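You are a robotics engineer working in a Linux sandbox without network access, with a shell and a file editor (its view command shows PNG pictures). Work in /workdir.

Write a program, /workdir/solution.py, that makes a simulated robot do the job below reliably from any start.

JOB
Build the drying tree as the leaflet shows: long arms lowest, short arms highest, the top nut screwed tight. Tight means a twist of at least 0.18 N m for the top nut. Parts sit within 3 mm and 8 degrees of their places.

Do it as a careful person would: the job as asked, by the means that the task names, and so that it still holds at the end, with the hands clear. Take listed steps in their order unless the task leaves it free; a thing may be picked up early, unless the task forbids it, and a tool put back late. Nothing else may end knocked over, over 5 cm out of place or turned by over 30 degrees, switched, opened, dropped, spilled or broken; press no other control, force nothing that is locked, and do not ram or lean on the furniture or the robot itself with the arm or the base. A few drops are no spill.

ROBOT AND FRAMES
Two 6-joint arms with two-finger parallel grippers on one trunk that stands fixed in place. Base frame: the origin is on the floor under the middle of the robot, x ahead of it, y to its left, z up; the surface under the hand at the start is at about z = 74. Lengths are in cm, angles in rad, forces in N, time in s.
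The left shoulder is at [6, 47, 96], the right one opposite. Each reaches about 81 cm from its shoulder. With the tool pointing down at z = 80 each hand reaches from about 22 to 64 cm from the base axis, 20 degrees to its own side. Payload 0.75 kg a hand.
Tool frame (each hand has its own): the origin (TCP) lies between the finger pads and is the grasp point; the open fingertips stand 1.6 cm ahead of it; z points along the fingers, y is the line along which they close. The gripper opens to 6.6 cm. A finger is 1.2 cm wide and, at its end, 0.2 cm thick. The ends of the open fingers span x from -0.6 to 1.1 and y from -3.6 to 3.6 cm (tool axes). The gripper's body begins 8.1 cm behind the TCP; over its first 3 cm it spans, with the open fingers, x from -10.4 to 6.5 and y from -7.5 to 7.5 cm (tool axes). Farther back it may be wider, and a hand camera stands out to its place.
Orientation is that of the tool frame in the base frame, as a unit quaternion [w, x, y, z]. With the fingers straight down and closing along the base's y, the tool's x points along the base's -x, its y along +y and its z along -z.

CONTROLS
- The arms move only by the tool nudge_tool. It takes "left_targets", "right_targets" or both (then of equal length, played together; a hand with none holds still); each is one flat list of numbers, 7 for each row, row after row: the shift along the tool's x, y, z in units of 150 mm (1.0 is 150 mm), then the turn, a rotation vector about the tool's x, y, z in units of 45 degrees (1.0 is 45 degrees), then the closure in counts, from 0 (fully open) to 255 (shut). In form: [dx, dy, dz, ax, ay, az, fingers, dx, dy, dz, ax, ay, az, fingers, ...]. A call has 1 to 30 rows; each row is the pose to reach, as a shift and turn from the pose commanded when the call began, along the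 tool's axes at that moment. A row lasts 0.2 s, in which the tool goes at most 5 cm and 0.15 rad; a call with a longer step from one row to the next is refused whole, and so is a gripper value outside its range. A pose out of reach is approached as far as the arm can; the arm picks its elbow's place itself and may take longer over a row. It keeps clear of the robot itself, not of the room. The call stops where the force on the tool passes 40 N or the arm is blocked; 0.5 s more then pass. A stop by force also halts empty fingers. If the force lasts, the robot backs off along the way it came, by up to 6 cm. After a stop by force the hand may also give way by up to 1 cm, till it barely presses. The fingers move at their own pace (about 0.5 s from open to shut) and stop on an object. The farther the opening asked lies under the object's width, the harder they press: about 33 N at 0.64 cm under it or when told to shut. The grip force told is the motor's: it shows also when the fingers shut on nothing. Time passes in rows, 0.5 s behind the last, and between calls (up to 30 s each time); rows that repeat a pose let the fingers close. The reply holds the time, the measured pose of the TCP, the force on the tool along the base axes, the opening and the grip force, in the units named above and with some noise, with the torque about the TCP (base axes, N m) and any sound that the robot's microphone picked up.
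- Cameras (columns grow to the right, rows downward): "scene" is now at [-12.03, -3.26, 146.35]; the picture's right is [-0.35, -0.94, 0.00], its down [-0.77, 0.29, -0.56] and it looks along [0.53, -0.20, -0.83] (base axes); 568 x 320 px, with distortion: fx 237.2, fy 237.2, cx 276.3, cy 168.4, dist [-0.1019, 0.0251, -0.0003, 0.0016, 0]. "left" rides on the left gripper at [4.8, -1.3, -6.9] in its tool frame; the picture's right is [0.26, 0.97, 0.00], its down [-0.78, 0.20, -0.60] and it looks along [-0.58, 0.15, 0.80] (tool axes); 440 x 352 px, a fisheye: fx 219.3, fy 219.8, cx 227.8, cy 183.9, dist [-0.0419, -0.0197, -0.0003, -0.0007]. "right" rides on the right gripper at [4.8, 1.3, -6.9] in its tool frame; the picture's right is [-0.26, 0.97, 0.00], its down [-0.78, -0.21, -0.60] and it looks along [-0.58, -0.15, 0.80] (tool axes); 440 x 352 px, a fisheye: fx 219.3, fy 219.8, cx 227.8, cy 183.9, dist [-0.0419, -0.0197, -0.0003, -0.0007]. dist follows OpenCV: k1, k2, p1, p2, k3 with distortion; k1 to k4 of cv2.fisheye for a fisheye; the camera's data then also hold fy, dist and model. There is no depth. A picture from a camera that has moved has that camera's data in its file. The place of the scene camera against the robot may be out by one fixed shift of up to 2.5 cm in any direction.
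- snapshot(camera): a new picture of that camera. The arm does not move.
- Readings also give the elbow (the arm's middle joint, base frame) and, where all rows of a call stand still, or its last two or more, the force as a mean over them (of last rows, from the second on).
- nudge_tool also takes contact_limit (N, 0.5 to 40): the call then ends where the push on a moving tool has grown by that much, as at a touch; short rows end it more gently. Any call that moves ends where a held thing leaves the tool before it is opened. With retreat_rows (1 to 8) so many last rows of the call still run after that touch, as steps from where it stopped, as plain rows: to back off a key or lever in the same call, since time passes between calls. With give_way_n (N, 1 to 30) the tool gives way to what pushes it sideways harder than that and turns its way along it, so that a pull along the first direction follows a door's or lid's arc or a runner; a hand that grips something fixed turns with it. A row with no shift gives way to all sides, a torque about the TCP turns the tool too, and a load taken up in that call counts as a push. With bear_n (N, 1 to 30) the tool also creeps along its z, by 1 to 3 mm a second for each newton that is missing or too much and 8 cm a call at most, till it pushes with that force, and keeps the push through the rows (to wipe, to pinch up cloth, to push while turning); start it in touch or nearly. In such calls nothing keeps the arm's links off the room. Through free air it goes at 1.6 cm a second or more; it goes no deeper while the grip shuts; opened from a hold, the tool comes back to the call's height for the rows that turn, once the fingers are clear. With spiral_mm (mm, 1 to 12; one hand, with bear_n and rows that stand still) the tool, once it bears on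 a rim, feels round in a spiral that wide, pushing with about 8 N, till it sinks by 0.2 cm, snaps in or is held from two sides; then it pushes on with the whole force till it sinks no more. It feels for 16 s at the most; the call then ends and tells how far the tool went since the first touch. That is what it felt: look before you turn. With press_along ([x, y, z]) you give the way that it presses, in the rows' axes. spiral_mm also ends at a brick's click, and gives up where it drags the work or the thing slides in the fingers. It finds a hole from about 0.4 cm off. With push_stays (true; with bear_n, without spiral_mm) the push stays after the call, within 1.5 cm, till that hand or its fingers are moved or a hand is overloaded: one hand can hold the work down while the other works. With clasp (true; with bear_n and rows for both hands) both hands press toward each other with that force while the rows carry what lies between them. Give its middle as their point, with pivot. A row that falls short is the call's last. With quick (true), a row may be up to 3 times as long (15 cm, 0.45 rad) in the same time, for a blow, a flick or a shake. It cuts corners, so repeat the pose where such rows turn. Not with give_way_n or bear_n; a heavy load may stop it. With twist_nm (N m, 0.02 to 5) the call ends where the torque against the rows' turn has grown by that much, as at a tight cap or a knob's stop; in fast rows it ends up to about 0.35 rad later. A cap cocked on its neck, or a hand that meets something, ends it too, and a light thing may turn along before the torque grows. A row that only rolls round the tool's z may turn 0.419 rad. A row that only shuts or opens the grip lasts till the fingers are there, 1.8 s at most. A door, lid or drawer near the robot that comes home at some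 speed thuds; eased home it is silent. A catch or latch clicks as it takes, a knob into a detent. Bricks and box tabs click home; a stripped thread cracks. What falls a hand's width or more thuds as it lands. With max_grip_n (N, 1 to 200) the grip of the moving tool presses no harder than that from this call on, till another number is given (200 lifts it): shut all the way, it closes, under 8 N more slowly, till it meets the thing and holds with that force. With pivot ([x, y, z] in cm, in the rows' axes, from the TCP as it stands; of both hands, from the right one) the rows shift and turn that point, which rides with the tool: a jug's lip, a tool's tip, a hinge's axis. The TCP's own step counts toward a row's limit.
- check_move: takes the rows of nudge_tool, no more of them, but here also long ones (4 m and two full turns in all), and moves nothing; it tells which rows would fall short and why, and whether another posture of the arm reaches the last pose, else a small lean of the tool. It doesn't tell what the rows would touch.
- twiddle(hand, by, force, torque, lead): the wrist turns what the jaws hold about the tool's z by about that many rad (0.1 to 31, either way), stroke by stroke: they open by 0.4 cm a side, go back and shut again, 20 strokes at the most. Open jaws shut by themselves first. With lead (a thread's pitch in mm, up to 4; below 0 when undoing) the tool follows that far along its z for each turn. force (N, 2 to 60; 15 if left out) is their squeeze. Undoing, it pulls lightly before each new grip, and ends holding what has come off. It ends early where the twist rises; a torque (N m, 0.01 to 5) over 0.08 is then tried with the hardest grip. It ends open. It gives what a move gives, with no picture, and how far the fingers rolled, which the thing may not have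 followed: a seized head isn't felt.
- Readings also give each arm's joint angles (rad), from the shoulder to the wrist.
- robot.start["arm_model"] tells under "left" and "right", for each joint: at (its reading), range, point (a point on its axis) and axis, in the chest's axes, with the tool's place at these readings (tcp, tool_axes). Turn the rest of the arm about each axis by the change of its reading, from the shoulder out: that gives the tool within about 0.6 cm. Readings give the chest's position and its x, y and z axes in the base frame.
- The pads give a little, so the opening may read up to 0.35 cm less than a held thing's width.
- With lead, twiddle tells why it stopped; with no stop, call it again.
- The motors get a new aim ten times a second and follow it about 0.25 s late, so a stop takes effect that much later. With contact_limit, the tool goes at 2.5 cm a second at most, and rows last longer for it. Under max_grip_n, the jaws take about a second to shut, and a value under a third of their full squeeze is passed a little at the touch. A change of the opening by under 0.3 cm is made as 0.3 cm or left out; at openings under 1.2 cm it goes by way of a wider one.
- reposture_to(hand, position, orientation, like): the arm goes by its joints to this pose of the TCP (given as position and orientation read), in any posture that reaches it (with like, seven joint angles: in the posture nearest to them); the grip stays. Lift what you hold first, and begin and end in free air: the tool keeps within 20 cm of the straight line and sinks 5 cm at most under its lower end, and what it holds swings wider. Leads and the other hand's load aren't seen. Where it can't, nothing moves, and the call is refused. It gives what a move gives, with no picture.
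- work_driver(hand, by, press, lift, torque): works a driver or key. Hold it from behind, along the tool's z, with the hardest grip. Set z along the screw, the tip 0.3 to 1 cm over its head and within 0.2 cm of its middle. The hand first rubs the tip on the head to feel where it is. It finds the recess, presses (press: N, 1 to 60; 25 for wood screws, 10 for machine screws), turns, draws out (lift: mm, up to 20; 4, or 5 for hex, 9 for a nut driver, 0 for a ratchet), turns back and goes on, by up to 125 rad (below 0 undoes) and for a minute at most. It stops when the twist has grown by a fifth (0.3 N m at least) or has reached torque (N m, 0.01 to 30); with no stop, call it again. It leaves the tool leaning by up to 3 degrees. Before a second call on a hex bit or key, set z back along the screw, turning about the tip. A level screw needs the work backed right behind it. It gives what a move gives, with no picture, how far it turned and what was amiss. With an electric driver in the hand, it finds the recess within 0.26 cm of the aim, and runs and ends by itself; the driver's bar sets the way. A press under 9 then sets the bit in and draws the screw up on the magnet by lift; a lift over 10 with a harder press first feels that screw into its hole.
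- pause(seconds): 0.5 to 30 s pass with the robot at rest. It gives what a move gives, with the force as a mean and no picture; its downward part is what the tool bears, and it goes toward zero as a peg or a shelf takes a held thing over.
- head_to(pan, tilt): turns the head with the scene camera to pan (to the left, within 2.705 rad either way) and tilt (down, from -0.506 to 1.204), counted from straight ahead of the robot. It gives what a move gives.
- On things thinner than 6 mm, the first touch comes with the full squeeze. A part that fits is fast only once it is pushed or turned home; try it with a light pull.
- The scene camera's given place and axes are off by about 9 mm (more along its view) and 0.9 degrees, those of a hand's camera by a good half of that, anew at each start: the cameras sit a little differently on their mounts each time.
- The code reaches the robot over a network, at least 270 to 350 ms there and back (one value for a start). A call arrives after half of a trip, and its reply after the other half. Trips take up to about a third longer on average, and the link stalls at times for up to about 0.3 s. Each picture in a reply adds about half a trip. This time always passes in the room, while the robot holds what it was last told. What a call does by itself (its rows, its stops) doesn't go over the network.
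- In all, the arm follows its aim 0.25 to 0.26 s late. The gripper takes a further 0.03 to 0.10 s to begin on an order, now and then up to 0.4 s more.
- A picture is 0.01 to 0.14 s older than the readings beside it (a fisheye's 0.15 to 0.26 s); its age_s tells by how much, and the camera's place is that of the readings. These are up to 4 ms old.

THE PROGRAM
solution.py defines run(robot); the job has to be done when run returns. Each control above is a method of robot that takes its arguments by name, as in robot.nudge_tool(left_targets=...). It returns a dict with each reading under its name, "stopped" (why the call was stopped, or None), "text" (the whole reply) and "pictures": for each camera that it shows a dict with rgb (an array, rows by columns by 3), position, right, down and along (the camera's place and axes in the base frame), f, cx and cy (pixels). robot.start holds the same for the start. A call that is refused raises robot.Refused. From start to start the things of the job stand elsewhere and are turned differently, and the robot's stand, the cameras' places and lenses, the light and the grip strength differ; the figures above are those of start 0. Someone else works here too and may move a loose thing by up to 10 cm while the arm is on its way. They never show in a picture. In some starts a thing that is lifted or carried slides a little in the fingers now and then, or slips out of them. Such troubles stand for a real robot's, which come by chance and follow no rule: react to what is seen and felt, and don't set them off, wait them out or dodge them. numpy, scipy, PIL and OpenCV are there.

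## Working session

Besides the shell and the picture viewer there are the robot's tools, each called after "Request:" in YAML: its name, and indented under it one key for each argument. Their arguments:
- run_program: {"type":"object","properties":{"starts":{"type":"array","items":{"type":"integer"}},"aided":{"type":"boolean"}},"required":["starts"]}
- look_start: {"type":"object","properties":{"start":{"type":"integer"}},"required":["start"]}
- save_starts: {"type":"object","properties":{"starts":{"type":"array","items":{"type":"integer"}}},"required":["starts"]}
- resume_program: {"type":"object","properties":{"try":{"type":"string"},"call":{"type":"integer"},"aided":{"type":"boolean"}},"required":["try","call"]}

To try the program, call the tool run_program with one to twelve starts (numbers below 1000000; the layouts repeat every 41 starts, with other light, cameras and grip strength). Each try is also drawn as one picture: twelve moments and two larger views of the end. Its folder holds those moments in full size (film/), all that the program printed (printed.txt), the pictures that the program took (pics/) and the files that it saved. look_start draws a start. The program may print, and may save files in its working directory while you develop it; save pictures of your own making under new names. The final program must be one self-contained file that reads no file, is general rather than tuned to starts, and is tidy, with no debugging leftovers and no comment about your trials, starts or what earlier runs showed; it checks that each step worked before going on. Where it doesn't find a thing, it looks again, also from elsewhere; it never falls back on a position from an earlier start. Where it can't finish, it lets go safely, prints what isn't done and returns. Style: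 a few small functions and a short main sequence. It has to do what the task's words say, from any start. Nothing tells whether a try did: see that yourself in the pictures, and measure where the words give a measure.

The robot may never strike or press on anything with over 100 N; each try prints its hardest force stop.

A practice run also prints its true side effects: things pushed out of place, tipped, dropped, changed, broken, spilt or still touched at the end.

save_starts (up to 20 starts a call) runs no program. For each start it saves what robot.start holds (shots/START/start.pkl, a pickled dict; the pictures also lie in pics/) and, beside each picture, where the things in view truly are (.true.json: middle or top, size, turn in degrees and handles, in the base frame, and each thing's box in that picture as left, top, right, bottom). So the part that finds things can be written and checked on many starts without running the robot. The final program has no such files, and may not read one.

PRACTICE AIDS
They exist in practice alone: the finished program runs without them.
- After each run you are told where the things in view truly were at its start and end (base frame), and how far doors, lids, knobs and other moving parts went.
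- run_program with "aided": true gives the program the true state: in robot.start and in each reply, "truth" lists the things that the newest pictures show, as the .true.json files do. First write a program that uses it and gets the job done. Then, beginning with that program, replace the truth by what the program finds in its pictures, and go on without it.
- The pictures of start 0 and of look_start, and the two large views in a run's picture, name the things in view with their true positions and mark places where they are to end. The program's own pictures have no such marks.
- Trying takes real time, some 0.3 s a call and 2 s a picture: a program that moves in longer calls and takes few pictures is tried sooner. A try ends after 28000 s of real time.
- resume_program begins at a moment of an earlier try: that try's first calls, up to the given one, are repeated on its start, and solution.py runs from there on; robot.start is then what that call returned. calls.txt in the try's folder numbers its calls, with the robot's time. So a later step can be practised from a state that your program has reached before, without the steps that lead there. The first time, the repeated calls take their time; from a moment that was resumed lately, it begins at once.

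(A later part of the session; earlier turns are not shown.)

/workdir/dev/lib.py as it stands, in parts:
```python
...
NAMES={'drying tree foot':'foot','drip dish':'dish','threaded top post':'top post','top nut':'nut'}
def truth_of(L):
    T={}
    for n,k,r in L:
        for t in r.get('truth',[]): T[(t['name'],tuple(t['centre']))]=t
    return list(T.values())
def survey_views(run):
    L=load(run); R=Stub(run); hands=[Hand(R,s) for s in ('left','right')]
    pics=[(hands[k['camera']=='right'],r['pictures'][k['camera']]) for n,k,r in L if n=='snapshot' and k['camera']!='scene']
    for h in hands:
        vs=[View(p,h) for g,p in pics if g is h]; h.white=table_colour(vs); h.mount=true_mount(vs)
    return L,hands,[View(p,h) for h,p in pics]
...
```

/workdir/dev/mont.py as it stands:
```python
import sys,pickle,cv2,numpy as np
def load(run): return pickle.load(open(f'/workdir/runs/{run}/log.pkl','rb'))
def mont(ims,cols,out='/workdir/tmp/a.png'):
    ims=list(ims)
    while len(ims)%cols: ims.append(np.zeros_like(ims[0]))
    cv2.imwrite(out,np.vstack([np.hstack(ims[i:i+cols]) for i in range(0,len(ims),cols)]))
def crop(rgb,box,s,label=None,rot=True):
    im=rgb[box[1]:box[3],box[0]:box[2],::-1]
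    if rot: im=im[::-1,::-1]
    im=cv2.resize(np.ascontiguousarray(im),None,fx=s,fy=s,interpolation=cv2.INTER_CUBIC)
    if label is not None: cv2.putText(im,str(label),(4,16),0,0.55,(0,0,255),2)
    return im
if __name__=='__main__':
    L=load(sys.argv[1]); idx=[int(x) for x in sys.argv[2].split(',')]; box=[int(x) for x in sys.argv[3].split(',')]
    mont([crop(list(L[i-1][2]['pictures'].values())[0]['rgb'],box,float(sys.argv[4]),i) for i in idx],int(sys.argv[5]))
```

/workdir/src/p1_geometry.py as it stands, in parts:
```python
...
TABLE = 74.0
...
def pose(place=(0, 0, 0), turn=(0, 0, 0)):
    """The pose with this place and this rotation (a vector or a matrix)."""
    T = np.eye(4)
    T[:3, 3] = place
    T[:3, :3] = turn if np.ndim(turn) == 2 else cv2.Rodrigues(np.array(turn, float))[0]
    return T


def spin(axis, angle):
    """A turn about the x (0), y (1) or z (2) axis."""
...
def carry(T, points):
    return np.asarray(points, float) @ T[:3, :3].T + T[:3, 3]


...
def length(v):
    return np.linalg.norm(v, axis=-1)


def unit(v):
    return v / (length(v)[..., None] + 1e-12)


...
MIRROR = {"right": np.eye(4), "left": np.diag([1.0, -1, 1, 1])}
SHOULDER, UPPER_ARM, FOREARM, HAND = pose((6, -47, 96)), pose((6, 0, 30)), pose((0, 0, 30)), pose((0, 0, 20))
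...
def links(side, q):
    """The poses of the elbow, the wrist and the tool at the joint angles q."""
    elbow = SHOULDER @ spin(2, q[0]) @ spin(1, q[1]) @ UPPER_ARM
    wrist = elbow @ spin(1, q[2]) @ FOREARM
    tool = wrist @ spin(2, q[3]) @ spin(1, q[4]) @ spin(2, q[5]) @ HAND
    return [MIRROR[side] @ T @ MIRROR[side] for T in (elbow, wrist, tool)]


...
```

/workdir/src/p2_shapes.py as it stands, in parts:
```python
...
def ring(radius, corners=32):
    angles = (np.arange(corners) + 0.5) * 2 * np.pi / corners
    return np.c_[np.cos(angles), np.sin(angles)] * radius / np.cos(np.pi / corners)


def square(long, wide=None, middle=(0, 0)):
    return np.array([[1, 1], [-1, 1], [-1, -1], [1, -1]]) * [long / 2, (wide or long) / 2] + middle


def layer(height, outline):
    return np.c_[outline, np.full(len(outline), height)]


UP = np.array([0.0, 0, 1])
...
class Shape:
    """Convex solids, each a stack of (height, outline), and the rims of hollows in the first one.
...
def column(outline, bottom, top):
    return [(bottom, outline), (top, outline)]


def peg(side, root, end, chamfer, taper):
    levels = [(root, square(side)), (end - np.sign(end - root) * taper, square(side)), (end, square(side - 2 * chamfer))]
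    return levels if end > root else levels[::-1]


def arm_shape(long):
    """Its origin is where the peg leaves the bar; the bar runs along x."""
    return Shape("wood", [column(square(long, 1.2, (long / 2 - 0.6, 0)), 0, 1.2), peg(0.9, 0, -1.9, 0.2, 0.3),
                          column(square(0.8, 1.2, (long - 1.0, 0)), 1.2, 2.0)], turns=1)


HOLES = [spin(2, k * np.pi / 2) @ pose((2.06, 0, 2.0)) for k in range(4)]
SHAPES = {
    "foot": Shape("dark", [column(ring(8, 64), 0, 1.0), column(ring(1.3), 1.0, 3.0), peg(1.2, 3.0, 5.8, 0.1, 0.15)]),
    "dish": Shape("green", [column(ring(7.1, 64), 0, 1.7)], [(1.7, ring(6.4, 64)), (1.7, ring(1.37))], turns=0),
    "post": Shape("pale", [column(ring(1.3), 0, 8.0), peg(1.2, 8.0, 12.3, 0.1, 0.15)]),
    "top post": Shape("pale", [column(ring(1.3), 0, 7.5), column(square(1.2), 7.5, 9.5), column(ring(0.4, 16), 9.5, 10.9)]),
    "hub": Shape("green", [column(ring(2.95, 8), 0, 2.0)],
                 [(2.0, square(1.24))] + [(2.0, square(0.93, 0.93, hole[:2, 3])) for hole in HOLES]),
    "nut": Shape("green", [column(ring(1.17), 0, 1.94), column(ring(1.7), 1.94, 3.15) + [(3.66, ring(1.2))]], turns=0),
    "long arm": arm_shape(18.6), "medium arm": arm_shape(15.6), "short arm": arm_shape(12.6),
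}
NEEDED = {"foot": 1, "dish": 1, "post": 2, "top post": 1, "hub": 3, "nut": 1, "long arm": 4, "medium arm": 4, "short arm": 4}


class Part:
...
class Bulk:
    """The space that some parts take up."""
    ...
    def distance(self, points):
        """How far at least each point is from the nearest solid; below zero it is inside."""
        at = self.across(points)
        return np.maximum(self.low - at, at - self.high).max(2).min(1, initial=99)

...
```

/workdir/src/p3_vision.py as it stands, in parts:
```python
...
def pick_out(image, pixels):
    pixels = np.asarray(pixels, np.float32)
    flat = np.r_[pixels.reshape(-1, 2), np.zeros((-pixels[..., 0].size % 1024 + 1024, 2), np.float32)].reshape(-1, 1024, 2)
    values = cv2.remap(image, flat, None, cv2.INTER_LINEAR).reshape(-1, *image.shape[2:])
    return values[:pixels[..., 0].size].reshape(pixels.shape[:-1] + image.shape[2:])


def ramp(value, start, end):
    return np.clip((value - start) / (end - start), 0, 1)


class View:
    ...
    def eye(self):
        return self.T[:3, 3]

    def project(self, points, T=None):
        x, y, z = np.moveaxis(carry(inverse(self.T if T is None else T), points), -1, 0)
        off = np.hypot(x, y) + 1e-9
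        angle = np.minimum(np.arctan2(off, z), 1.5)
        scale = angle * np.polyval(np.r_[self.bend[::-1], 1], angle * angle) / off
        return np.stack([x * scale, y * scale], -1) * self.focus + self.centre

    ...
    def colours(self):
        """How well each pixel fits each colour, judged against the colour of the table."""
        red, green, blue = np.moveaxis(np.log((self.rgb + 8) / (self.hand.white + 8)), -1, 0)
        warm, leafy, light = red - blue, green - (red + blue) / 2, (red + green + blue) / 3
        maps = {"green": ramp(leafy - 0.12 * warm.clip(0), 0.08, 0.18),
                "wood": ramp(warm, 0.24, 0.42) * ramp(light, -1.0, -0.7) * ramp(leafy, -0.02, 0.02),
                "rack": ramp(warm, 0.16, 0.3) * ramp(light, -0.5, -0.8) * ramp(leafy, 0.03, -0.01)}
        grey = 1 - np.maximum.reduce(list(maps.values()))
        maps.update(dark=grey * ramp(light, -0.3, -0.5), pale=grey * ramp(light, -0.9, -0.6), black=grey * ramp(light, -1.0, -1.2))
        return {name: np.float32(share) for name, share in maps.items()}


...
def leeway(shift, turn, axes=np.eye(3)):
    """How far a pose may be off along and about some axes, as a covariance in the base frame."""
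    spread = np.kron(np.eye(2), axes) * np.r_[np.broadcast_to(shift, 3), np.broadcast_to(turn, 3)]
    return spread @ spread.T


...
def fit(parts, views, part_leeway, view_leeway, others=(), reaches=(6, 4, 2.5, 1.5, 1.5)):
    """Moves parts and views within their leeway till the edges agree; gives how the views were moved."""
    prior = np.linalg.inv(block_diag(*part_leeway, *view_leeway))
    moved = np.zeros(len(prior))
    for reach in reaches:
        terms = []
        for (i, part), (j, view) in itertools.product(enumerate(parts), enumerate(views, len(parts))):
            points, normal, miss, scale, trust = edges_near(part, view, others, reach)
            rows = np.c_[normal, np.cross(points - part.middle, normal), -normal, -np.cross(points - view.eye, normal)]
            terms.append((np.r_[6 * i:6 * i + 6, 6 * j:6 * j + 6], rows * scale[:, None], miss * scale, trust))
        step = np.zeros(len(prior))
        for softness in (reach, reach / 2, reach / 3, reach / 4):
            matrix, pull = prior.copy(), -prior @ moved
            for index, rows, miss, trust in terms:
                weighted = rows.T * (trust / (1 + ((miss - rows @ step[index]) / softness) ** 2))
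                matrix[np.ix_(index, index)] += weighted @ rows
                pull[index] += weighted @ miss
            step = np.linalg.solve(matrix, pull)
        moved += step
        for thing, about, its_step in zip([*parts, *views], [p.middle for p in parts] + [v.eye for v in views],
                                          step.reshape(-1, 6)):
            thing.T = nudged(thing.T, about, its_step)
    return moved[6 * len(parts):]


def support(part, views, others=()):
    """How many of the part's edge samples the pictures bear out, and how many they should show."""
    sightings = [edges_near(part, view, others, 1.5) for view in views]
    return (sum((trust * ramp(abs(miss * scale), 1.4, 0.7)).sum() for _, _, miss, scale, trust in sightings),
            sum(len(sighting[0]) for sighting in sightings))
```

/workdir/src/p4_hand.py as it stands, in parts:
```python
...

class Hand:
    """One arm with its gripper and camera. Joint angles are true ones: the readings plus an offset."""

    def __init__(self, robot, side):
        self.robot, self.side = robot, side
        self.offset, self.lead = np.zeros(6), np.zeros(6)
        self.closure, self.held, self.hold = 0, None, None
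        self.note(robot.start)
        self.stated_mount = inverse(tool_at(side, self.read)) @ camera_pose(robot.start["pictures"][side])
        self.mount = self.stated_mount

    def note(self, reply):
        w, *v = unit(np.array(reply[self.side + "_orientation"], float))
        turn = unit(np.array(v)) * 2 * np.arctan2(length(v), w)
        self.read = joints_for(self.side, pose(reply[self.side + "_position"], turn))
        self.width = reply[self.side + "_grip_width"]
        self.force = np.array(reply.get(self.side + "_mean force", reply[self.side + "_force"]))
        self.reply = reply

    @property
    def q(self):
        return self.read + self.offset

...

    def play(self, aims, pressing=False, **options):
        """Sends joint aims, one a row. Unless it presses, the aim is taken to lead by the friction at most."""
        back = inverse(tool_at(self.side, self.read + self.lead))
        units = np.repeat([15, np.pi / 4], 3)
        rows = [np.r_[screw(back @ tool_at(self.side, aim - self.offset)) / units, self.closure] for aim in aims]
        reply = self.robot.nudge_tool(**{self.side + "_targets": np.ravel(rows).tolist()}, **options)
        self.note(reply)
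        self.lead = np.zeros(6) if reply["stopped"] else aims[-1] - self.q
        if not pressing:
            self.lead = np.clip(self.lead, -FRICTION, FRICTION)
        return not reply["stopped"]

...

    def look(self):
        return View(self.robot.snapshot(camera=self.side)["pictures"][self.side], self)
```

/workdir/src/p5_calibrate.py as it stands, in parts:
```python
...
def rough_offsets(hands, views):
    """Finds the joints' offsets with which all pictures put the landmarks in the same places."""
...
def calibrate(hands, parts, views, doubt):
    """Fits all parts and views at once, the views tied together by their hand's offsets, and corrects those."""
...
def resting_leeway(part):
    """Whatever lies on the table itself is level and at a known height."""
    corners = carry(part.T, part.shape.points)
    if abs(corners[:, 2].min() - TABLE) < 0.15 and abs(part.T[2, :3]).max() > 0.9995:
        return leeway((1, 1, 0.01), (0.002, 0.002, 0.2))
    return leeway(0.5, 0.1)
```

View /workdir/tmp/a.png

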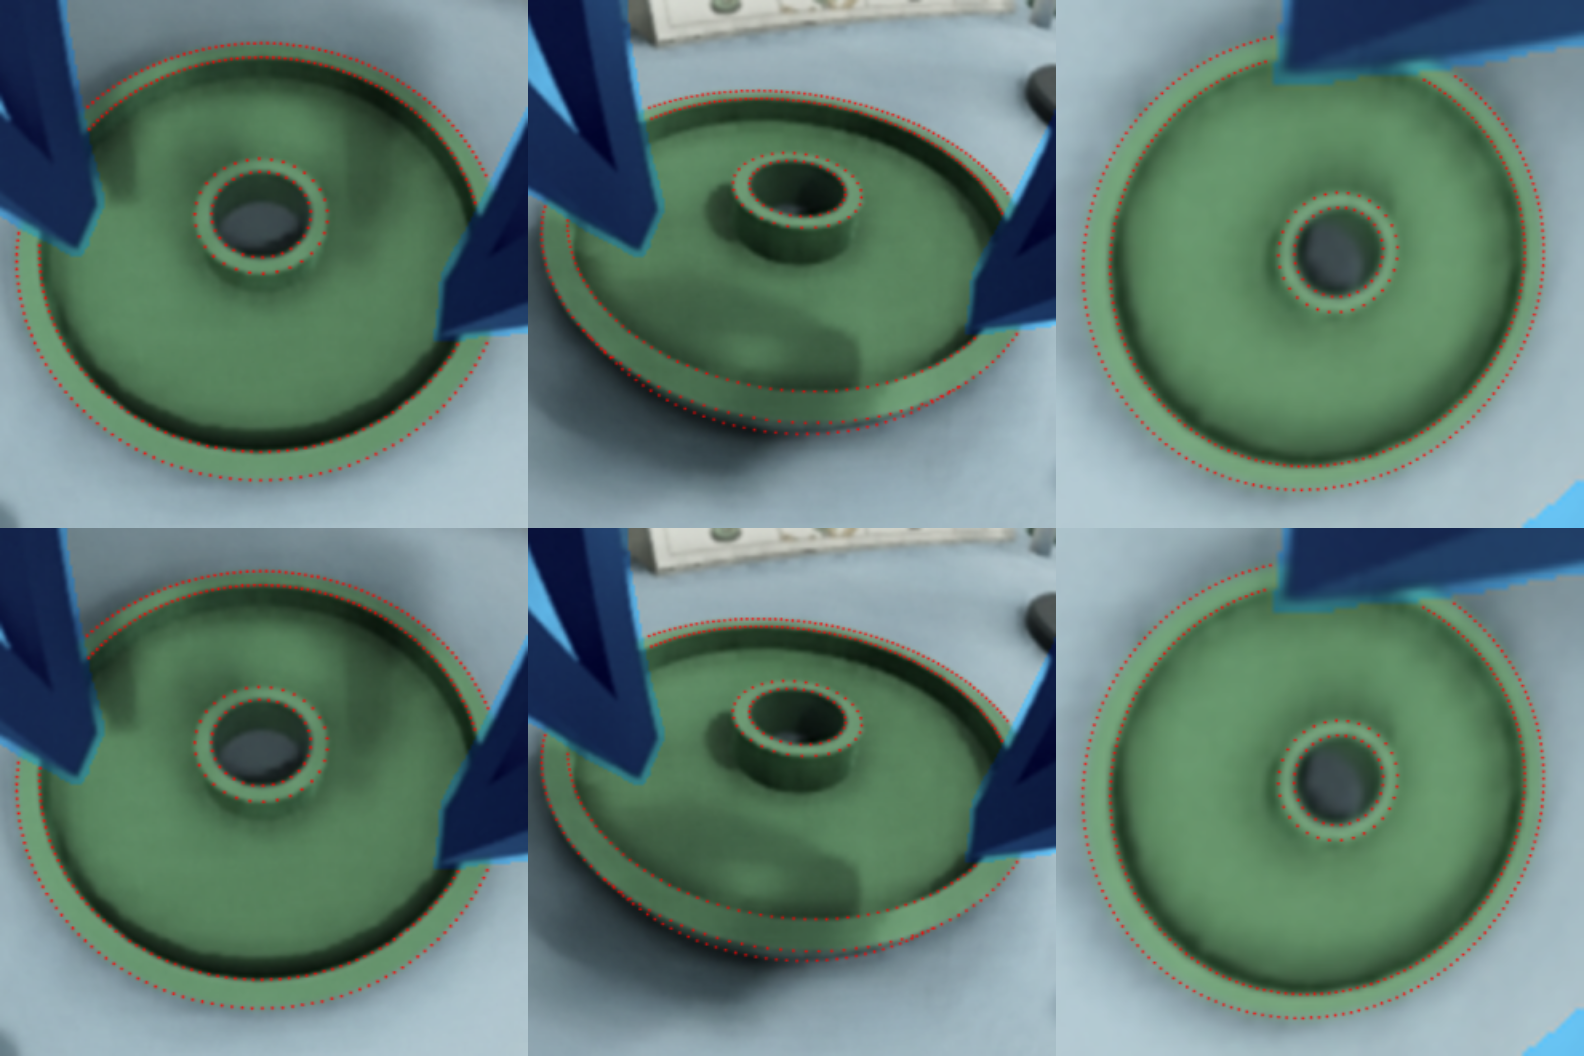

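```bash
cd /workdir && python3 - <<'E'
s=open('src/p2_shapes.py').read()
a=s.index('def peg(side'); b=s.index('NEEDED =')
s=s[:a]+'''def arm_shape(long):
    """Its origin is where the peg leaves the bar; the bar runs along x. Rounded edges look a little slimmer."""
    return Shape("wood", [column(square(long - 0.08, 1.12, (long / 2 - 0.6, 0)), 0.04, 1.16),
                          [(-1.8, square(0.55))] + column(square(0.9), -1.55, 0.04),
                          column(square(0.92, 0.88, (long - 1.1, 0)), 1.16, 2.07)], turns=1)


HOLES = [spin(2, k * np.pi / 2) @ pose((2.06, 0, 2.0)) for k in range(4)]
SHAPES = {
    "foot": Shape("dark", [column(ring(8, 64), 0, 0.9), column(ring(1.3), 0.9, 3.0), column(square(1.2), 3.0, 5.8)]),
    "dish": Shape("green", [[(0, ring(6.6, 64)), (1.4, ring(7.1, 64))]],
                  [(1.4, ring(6.4, 64)), (1.7, ring(1.8)), (1.7, ring(1.35))], turns=0),
    "post": Shape("pale", [column(ring(1.3), 0, 7.5), column(square(1.2), 7.5, 12.3)]),
    "top post": Shape("pale", [column(ring(1.3), 0, 7.5), column(square(1.16), 7.5, 9.55), column(ring(0.4, 16), 9.55, 10.9)]),
    "hub": Shape("green", [column(ring(2.95, 8), 0, 2.0)],
                 [(2.0, square(1.24))] + [(2.0, square(0.93, 0.93, hole[:2, 3])) for hole in HOLES]),
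    "nut": Shape("green", [column(ring(1.15), 0, 1.95), column(ring(1.7), 1.95, 3.15) + [(3.7, ring(1.2))]], turns=0),
    "long arm": arm_shape(18.6), "medium arm": arm_shape(15.6), "short arm": arm_shape(12.6),
}
'''+s[b:]
open('src/p2_shapes.py','w').write(s)

s=open('src/p4_hand.py').read()
s=s[:s.index('    def look(self):')].rstrip()+'\n'
s=s.replace('''

class Hand:''','''

def beads(xs, ys, zs, radius):
    return [(x, y, z, radius) for x in xs for y in ys for z in zs]


FINGER = np.array(beads((0.2, 0.62), [0.22], [1.35], 0.32) + beads((0.0, 0.85), [0.4], [0.6], 0.45)
                  + beads((-0.3, 1.1), [0.65], [-0.4], 0.6) + beads((-0.6, 0.45, 1.5), [1.05], [-1.6], 0.8)
                  + beads((-0.9, 0.5, 1.9), [1.5], [-3.1], 1.1) + beads((-1.6, 0.35, 2.3), [1.7], (-5, -7), 1.45))
BODY = np.array(beads((-5, -7.5, -10), (-1.2, 1.2), (-11, -13), 2.3) + beads((-0.7, 1.7), np.linspace(-6.2, 6.2, 7), [-9.3], 2.0)
                + beads([-1], (-1, 1), (-12.5, -16), 3.8) + [(4.7, 1.3, -8.5, 2.5), (3.5, 0, -11.5, 2.5)])


class Hand:''')
s=s.replace('''        self.mount = self.stated_mount
''','''        self.mount, self.white = self.stated_mount, None
''')
s=s.replace('''        self.reply = reply

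''','''        self.reply = reply
        if self.held:
            self.held.T = self.tool @ self.hold

''')
s=s.replace('''    def play(self''','''    def balls(self, q=None, width=None):
        """The arm as balls (x, y, z, radius): fingers, gripper, then seven from the wrist on and five from the elbow on."""
        elbow, wrist, tool = links(self.side, self.q if q is None else q)
        finger = FINGER + [0, (self.width if width is None else width) / 2, 0, 0]
        gripper = np.r_[finger, finger * [1, -1, 1, 1], BODY] @ MIRROR[self.side]
        limbs = np.r_[np.linspace(wrist[:3, 3], elbow[:3, 3], 7, endpoint=False),
                      np.linspace(elbow[:3, 3], (MIRROR[self.side] @ SHOULDER)[:3, 3], 5)]
        return np.r_[np.c_[carry(tool, gripper[:, :3]), gripper[:, 3]], np.c_[limbs, np.full(12, 4.5)]]

    def play(self''')
open('src/p4_hand.py','w').write(s)
E
cat > src/p6_find.py <<'E'


# ------------------------------------------------------------------ finding the parts on the table

CELL, CORNER = 0.4, np.array([16.0, -78.0])
SPOTS = np.moveaxis(np.indices((190, 391)), 0, -1) * CELL + CORNER


def uncovered(view, parts):
    """Where a picture shows neither the robot nor one of these parts."""
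    mask = view.clear * (1 - view.colours["black"])
    for part in parts:
        piece = part.shape.solid * 100 + (part.shape.points[:, 0] // 3 if "arm" in part.kind else 0)
        for k in np.unique(piece):
            outline = cv2.convexHull(np.int32(view.project(carry(part.T, part.shape.points[piece == k])).round()))
            cv2.drawContours(mask, [outline], 0, 0, -1)
            cv2.drawContours(mask, [outline], 0, 0, 5)
    return mask


def votes(views, colour, heights, known):
    """For each spot at each height, in what share of the pictures it has this colour."""
    yes, asked = np.zeros((2, len(heights), *SPOTS.shape[:2]))
    for view in views:
        mask = uncovered(view, known)
        image = np.dstack([view.colours[colour] * mask, mask])
        near = length(SPOTS - view.eye[:2]) < 45
        for k, height in enumerate(heights):
            spots = layer(TABLE + height, SPOTS[near])
            seen = pick_out(image, view.project(spots)).T * np.minimum(1, (30 / length(spots - view.eye)) ** 2)
            yes[k][near] += seen[0]
            asked[k][near] += seen[1]
    return yes / (asked + 0.4)


def peaks(share, size, least):
    smooth = ndimage.gaussian_filter(share, size / CELL)
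    top = (smooth == ndimage.maximum_filter(smooth, int(3 / CELL))) & (smooth > least)
    return SPOTS[top][np.argsort(-smooth[top])]


def bars(share, heights):
    """The straight runs, longest first, in a volume of votes: their two ends."""
    level, *cell = np.nonzero(share > 0.62)
    points, chance = np.c_[SPOTS[tuple(cell)], TABLE + heights[level]], np.random.default_rng(0)

    def run(start, way):
        along = (points - start) @ way
        near = np.flatnonzero(length(points - start - along[:, None] * way) < 0.6)
        near = near[np.argsort(along[near])]
        return max(np.split(near, np.flatnonzero(np.diff(along[near]) > 1.0) + 1), key=len)

    while len(points) > 30:
        pairs = points[chance.integers(len(points), size=(1500, 2))]
        pairs = pairs[abs(length(pairs[:, 1] - pairs[:, 0]) - 10) < 6][:150]
        best = max((run(a, unit(b - a)) for a, b in pairs), key=len, default=[])
        if len(best) < 30:
            return
        for _ in range(2):
            middle = points[best].mean(0)
            way = np.linalg.svd(points[best] - middle, full_matrices=False)[2][0]
            best = run(middle, way)
        along = (points - middle) @ way
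        first, last = along[best].min(), along[best].max()
        yield middle + first * way, middle + last * way
        points = points[length(points - middle - along.clip(first, last)[:, None] * way) > 1.1]


def arms_along(first, last, kinds):
    """All ways in which an arm might lie along a run."""
    for kind, (start, end) in itertools.product(kinds, ((first, last), (last, first))):
        spare = 2 * SHAPES[kind].middle[0] + 1.2 - length(end - start)
        way = unit(end - start)
        side = unit(np.cross(UP, way))
        for slide in ([spare / 2] if abs(spare) < 1.3 else [0, spare] if -2.5 < spare < 6 else []):
            for roll in np.arange(4) * np.pi / 2:
                T = pose(start - slide * way, np.c_[way, side, np.cross(way, side)]) @ spin(0, roll) @ pose((0.6, 0, -0.6))
                if carry(T, SHAPES[kind].skin)[:, 2].min() > TABLE - 0.9:
                    yield Part(kind, T)


def best_views(place, views, count):
    seen = [view for view in views if pick_out(view.clear, view.project(place + UP * [[0], [1], [-1]])).any()]
    return sorted(seen, key=lambda view: length(view.eye - place))[:count]


def likeliest(guesses, views, known):
    """Fits each guess; gives the one that the pictures bear out best, if they do."""
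    def merit(guess, reaches):
        fit([guess], views, [resting_leeway(guess)], [], known, reaches)
        good, seen = support(guess, views, known)
        guess.share = good / max(seen, 150)
        return good - 0.45 * seen

    if guesses:
        views = best_views(guesses[0].middle, views, 7)
        guesses = sorted(guesses, key=lambda guess: -merit(guess, (6, 3)))[:3]
        best = max(guesses, key=lambda guess: merit(guess, (3, 2, 1.5)))
        if best.share > 0.45 and Bulk(known).distance(carry(best.T, best.shape.skin)).min() > -0.45:
            return best


def find_round(kinds, views, known, wanted):
    """Adds the parts of these kinds, all of one colour, that stand upright on the table."""
    colour, size = SHAPES[kinds[0]].colour, SHAPES[kinds[0]].high[0, 0]
    if colour == "pale":
        seeds = peaks(votes(views, "edge", (3, 5, 7), known).mean(0), 0.8, 0.2)[:14]
    else:
        seeds = peaks(votes(views, colour, [SHAPES[kinds[0]].high[0, -1] / 2], known)[0], 0.55 * size, 0.35)[:8]
    found = []
    for seed in seeds:
        guesses = [Part(kind, pose((*seed, TABLE), (0, 0, yaw))) for kind in kinds
                   for yaw in np.arange(max(SHAPES[kind].turns, 1)) * np.pi / 8]
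        found += filter(None, [likeliest(guesses, views, known + found)])
    for part in sorted(found, key=lambda part: -part.share):
        if wanted(part.kind):
            known.append(part)


def find_arms(views, known, wanted):
    heights = np.arange(0.3, 5.4, 0.5)
    for first, last in bars(votes(views, "wood", heights, known), heights):
        kinds = [kind for kind in SHAPES if "arm" in kind and wanted(kind)]
        known += filter(None, [likeliest(list(arms_along(first, last, kinds)), views, known)])


def find_parts(views, known, groups):
    """Adds to the known parts those of the missing ones that the pictures show."""
    def wanted(kind):
        return NEEDED[kind] > sum(part.kind == kind for part in known)

    for group in groups:
        kinds = [kind for kind in SHAPES if group in kind and wanted(kind)]
        if kinds and group == "arm":
            find_arms(views, known, wanted)
        elif kinds:
            find_round(kinds, views, known, wanted)
E
python3 - <<'E'
s=open('/workdir/src/p3_vision.py').read()
s=s.replace('''        return {name: np.float32''','''        maps["edge"] = ramp(length(np.dstack([cv2.Sobel(self.rgb, -1, *way) / 8 for way in ((1, 0), (0, 1))])), 2.5, 6)
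        return {name: np.float32''')
s=s.replace('''    prior = np.linalg.inv(block_diag(*part_leeway, *view_leeway))
''','''    prior = np.linalg.inv(block_diag(*part_leeway, *(view_leeway or [leeway(1e-4, 1e-5)] * len(views))))
''')
open('/workdir/src/p3_vision.py','w').write(s)
E
cat >> dev/lib.py <<'E'
def topmap(parts,share=None,s=2):
    im=np.zeros((190*s,391*s,3),np.uint8) if share is None else cv2.resize(np.uint8(np.clip(share,0,1)*255),None,fx=s,fy=s,interpolation=cv2.INTER_NEAREST)
    for p in parts:
        for x,y in ((carry(p.T,p.shape.points[::2])[:,:2]-CORNER)/CELL+.5)*s:
            if 0<=x<190*s and 0<=y<391*s: im[int(x),int(y)]=(255,255,255)
    return np.ascontiguousarray(im[::-1,::-1])
def compare(P,L):
    out=[]
    for t in truth_of(L):
        k=NAMES.get(t['name'],t['name']); c=[p for p in P if p.kind==k]
        if k not in SHAPES: continue
        if not c: out.append(f'MISSING {k}'); continue
        p=min(c,key=lambda p:length(p.middle-t['centre'])); d=p.middle-t['centre']; tilt=np.degrees(np.arccos(np.clip(p.T[2,2],-1,1)))
        yaw=(np.degrees(np.arctan2(p.T[1,0],p.T[0,0]))-t['yaw']-45*('post' in k)); per=360/max(p.shape.turns,1); yaw=(yaw+per/2)%per-per/2 if p.shape.turns else 0
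        if length(d[:2])>1.8 or abs(d[2])>.35 or abs(tilt-t['tilt'])>8 or abs(yaw)>7: out.append(f"BAD {k} {t['centre']} d={d} tilt {tilt:.0f}/{t['tilt']} yaw {yaw:.0f}")
    return out
E
cat > tmp/t.py <<'E'
exec(open('/workdir/dev/lib.py').read())
ims=[]
for s in (2,17,37,40,12,9,3,21):
    t0=time.time(); L,hands,views=survey_views(f'009_start{s}'); rough_offsets(hands,views); P=[]
    find_parts(views,P,('foot','dish','hub')); t1=time.time(); n1=len(P)
    for d in (.5,.2): calibrate(hands,P,views,d)
    t2=time.time(); find_parts(views,P,('foot','dish','hub','nut','post')); t3=time.time(); find_parts(views,P,('arm','arm')); t4=time.time(); calibrate(hands,P,views,.2)
    print(s,n1,len(P),np.diff([t0,t1,t2,t3,t4,time.time()]),' '.join(f'{p.kind[:3]}{p.share:.2f}' for p in P)); print('   ',compare(P,L))
    ims.append(topmap(P,np.dstack([votes(views,'edge',(3,5,7),[]).mean(0),votes(views,'rack',[2],[])[0],votes(views,'wood',(.6,3.1),[]).max(0)])))
mont(ims,2)
E
python3 tmp/t.py
```

```text
2 5 19 [2.61 0.91 3.5  9.38 2.46] foo0.64 dis0.54 hub0.81 hub0.68 hub0.51 nut0.76 pos0.77 lon0.66 lon0.72 lon0.80 med0.72 med0.55 med0.62 sho0.61 lon0.63 med0.83 sho0.68 sho0.75 sho0.56
    ['BAD long arm [28.6, 5.0, 74.8] d=[0.11 7.84 1.7 ] tilt 0/90 yaw 2', 'BAD long arm [29.7, -32.0, 76.5] d=[ 0.56 -0.08  0.18] tilt 17/0 yaw 0', 'BAD post [45.2, -28.6, 80.1] d=[6.88 0.72 0.05] tilt 0/0 yaw 2', 'BAD medium arm [27.8, -35.4, 76.5] d=[ 0.56 -0.25  0.29] tilt 26/0 yaw 1', 'BAD medium arm [27.5, -39.0, 76.5] d=[0.86 3.35 0.29] tilt 26/0 yaw 1', 'MISSING top post']
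17 4 18 [2.11 0.66 4.34 8.03 2.37] dis0.57 hub0.70 hub0.60 hub0.54 foo0.79 nut0.75 lon0.72 lon0.74 lon0.74 med0.81 med0.71 med0.63 med0.75 sho0.74 lon0.68 sho0.74 sho0.63 sho0.73
    ['MISSING post', 'BAD long arm [29.0, -10.9, 74.6] d=[10.54 -6.58  1.96] tilt 2/90 yaw -18', 'MISSING post', 'BAD medium arm [32.1, 40.5, 76.5] d=[ 0.11 -3.23  0.06] tilt 2/0 yaw 1', 'MISSING top post']
37 5 18 [2.79 0.94 3.74 8.25 2.33] foo0.55 dis0.62 hub0.72 hub0.71 hub0.61 nut0.60 lon0.82 lon0.80 med0.64 med0.73 lon0.69 med0.62 lon0.77 sho0.53 sho0.64 med0.67 sho0.46 sho0.49
    ['MISSING post', 'BAD long arm [41.9, 8.5, 74.6] d=[-9.7  11.82  1.91] tilt 1/90 yaw 8', 'MISSING post', 'BAD medium arm [29.4, -34.3, 76.5] d=[ 0.06 -0.48  0.12] tilt 15/0 yaw 0', 'BAD medium arm [29.6, -37.9, 76.5] d=[ 0.07 -0.5   0.17] tilt 18/0 yaw 0', 'MISSING top post']
40 5 18 [2.07 0.95 3.73 7.73 2.52] foo0.63 dis0.66 hub0.63 hub0.61 hub0.56 nut0.81 med0.63 lon0.88 lon0.80 med0.88 lon0.84 lon0.68 med0.80 sho0.50 sho0.78 med0.68 sho0.75 sho0.53
    ['MISSING post', 'MISSING post', 'BAD medium arm [57.3, 38.7, 74.6] d=[-21.89 -11.06   2.86] tilt 178/90 yaw -23', 'BAD medium arm [35.1, -33.0, 76.5] d=[ 0.07 -0.72  0.19] tilt 20/0 yaw -0', 'BAD medium arm [35.0, 27.8, 76.5] d=[ 0.41 -0.16  0.96] tilt 178/0 yaw 180', 'MISSING top post']
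12 5 18 [2.04 0.97 4.07 8.01 2.67] foo0.57 dis0.48 hub0.68 hub0.63 hub0.63 nut0.74 lon0.72 lon0.84 lon0.77 lon0.80 med0.79 med0.72 sho0.75 med0.74 med0.73 sho0.68 sho0.76 sho0.80
    ['MISSING post', 'MISSING post', 'BAD medium arm [35.0, 37.8, 76.5] d=[ 0.38 -0.09  1.04] tilt 180/0 yaw 180', 'MISSING top post']
9 4 20 [3.   0.73 4.29 8.77 2.89] foo0.49 hub0.57 hub0.53 hub0.47 dis0.67 nut0.68 pos0.76 pos0.74 lon0.68 lon0.83 lon0.81 lon0.81 sho0.65 med0.56 med0.73 med0.58 sho0.65 sho0.51 sho0.77 med0.67
    ['BAD medium arm [27.7, 26.3, 76.5] d=[19.33  2.17 -1.93] tilt 90/0 yaw 89', 'BAD medium arm [28.6, -35.0, 76.5] d=[ 0.1  -0.27  0.12] tilt 13/0 yaw -0', 'MISSING top post']
3 5 19 [2.42 0.93 3.99 8.94 2.59] foo0.72 dis0.62 hub0.70 hub0.55 hub0.52 nut0.57 pos0.71 lon0.75 lon0.85 sho0.61 med0.79 lon0.82 med0.63 lon0.78 med0.54 med0.71 sho0.52 sho0.63 sho0.48
    ['BAD long arm [23.2, 5.2, 75.5] d=[0.9  0.37 0.53] tilt 90/88 yaw 0', 'BAD long arm [30.1, 6.2, 74.6] d=[-5.68 -0.68  0.61] tilt 8/90 yaw 110', 'BAD post [48.0, -24.1, 80.1] d=[12.52 11.54  0.05] tilt 0/0 yaw -42', 'BAD medium arm [28.6, -29.9, 76.5] d=[1.17 0.16 1.03] tilt 170/0 yaw -180', 'BAD medium arm [31.2, 31.8, 76.5] d=[0.69 0.77 0.08] tilt 12/0 yaw 1', 'BAD medium arm [28.1, -33.5, 76.5] d=[ 1.27 -0.13  0.32] tilt 22/0 yaw -180', 'MISSING top post']
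21 5 18 [2.35 0.98 3.73 5.77 2.52] foo0.66 dis0.60 hub0.74 hub0.72 hub0.71 nut0.80 lon0.72 lon0.79 lon0.75 lon0.79 med0.72 med0.65 med0.61 med0.58 sho0.60 sho0.77 sho0.53 sho0.57
    ['MISSING post', 'MISSING post', 'BAD medium arm [29.9, -19.4, 74.6] d=[  6.97 -10.13   2.73] tilt 172/90 yaw -152', 'BAD medium arm [50.9, -56.6, 74.6] d=[-0.77 -0.32 -0.07] tilt 83/90 yaw 178', 'MISSING top post']
```

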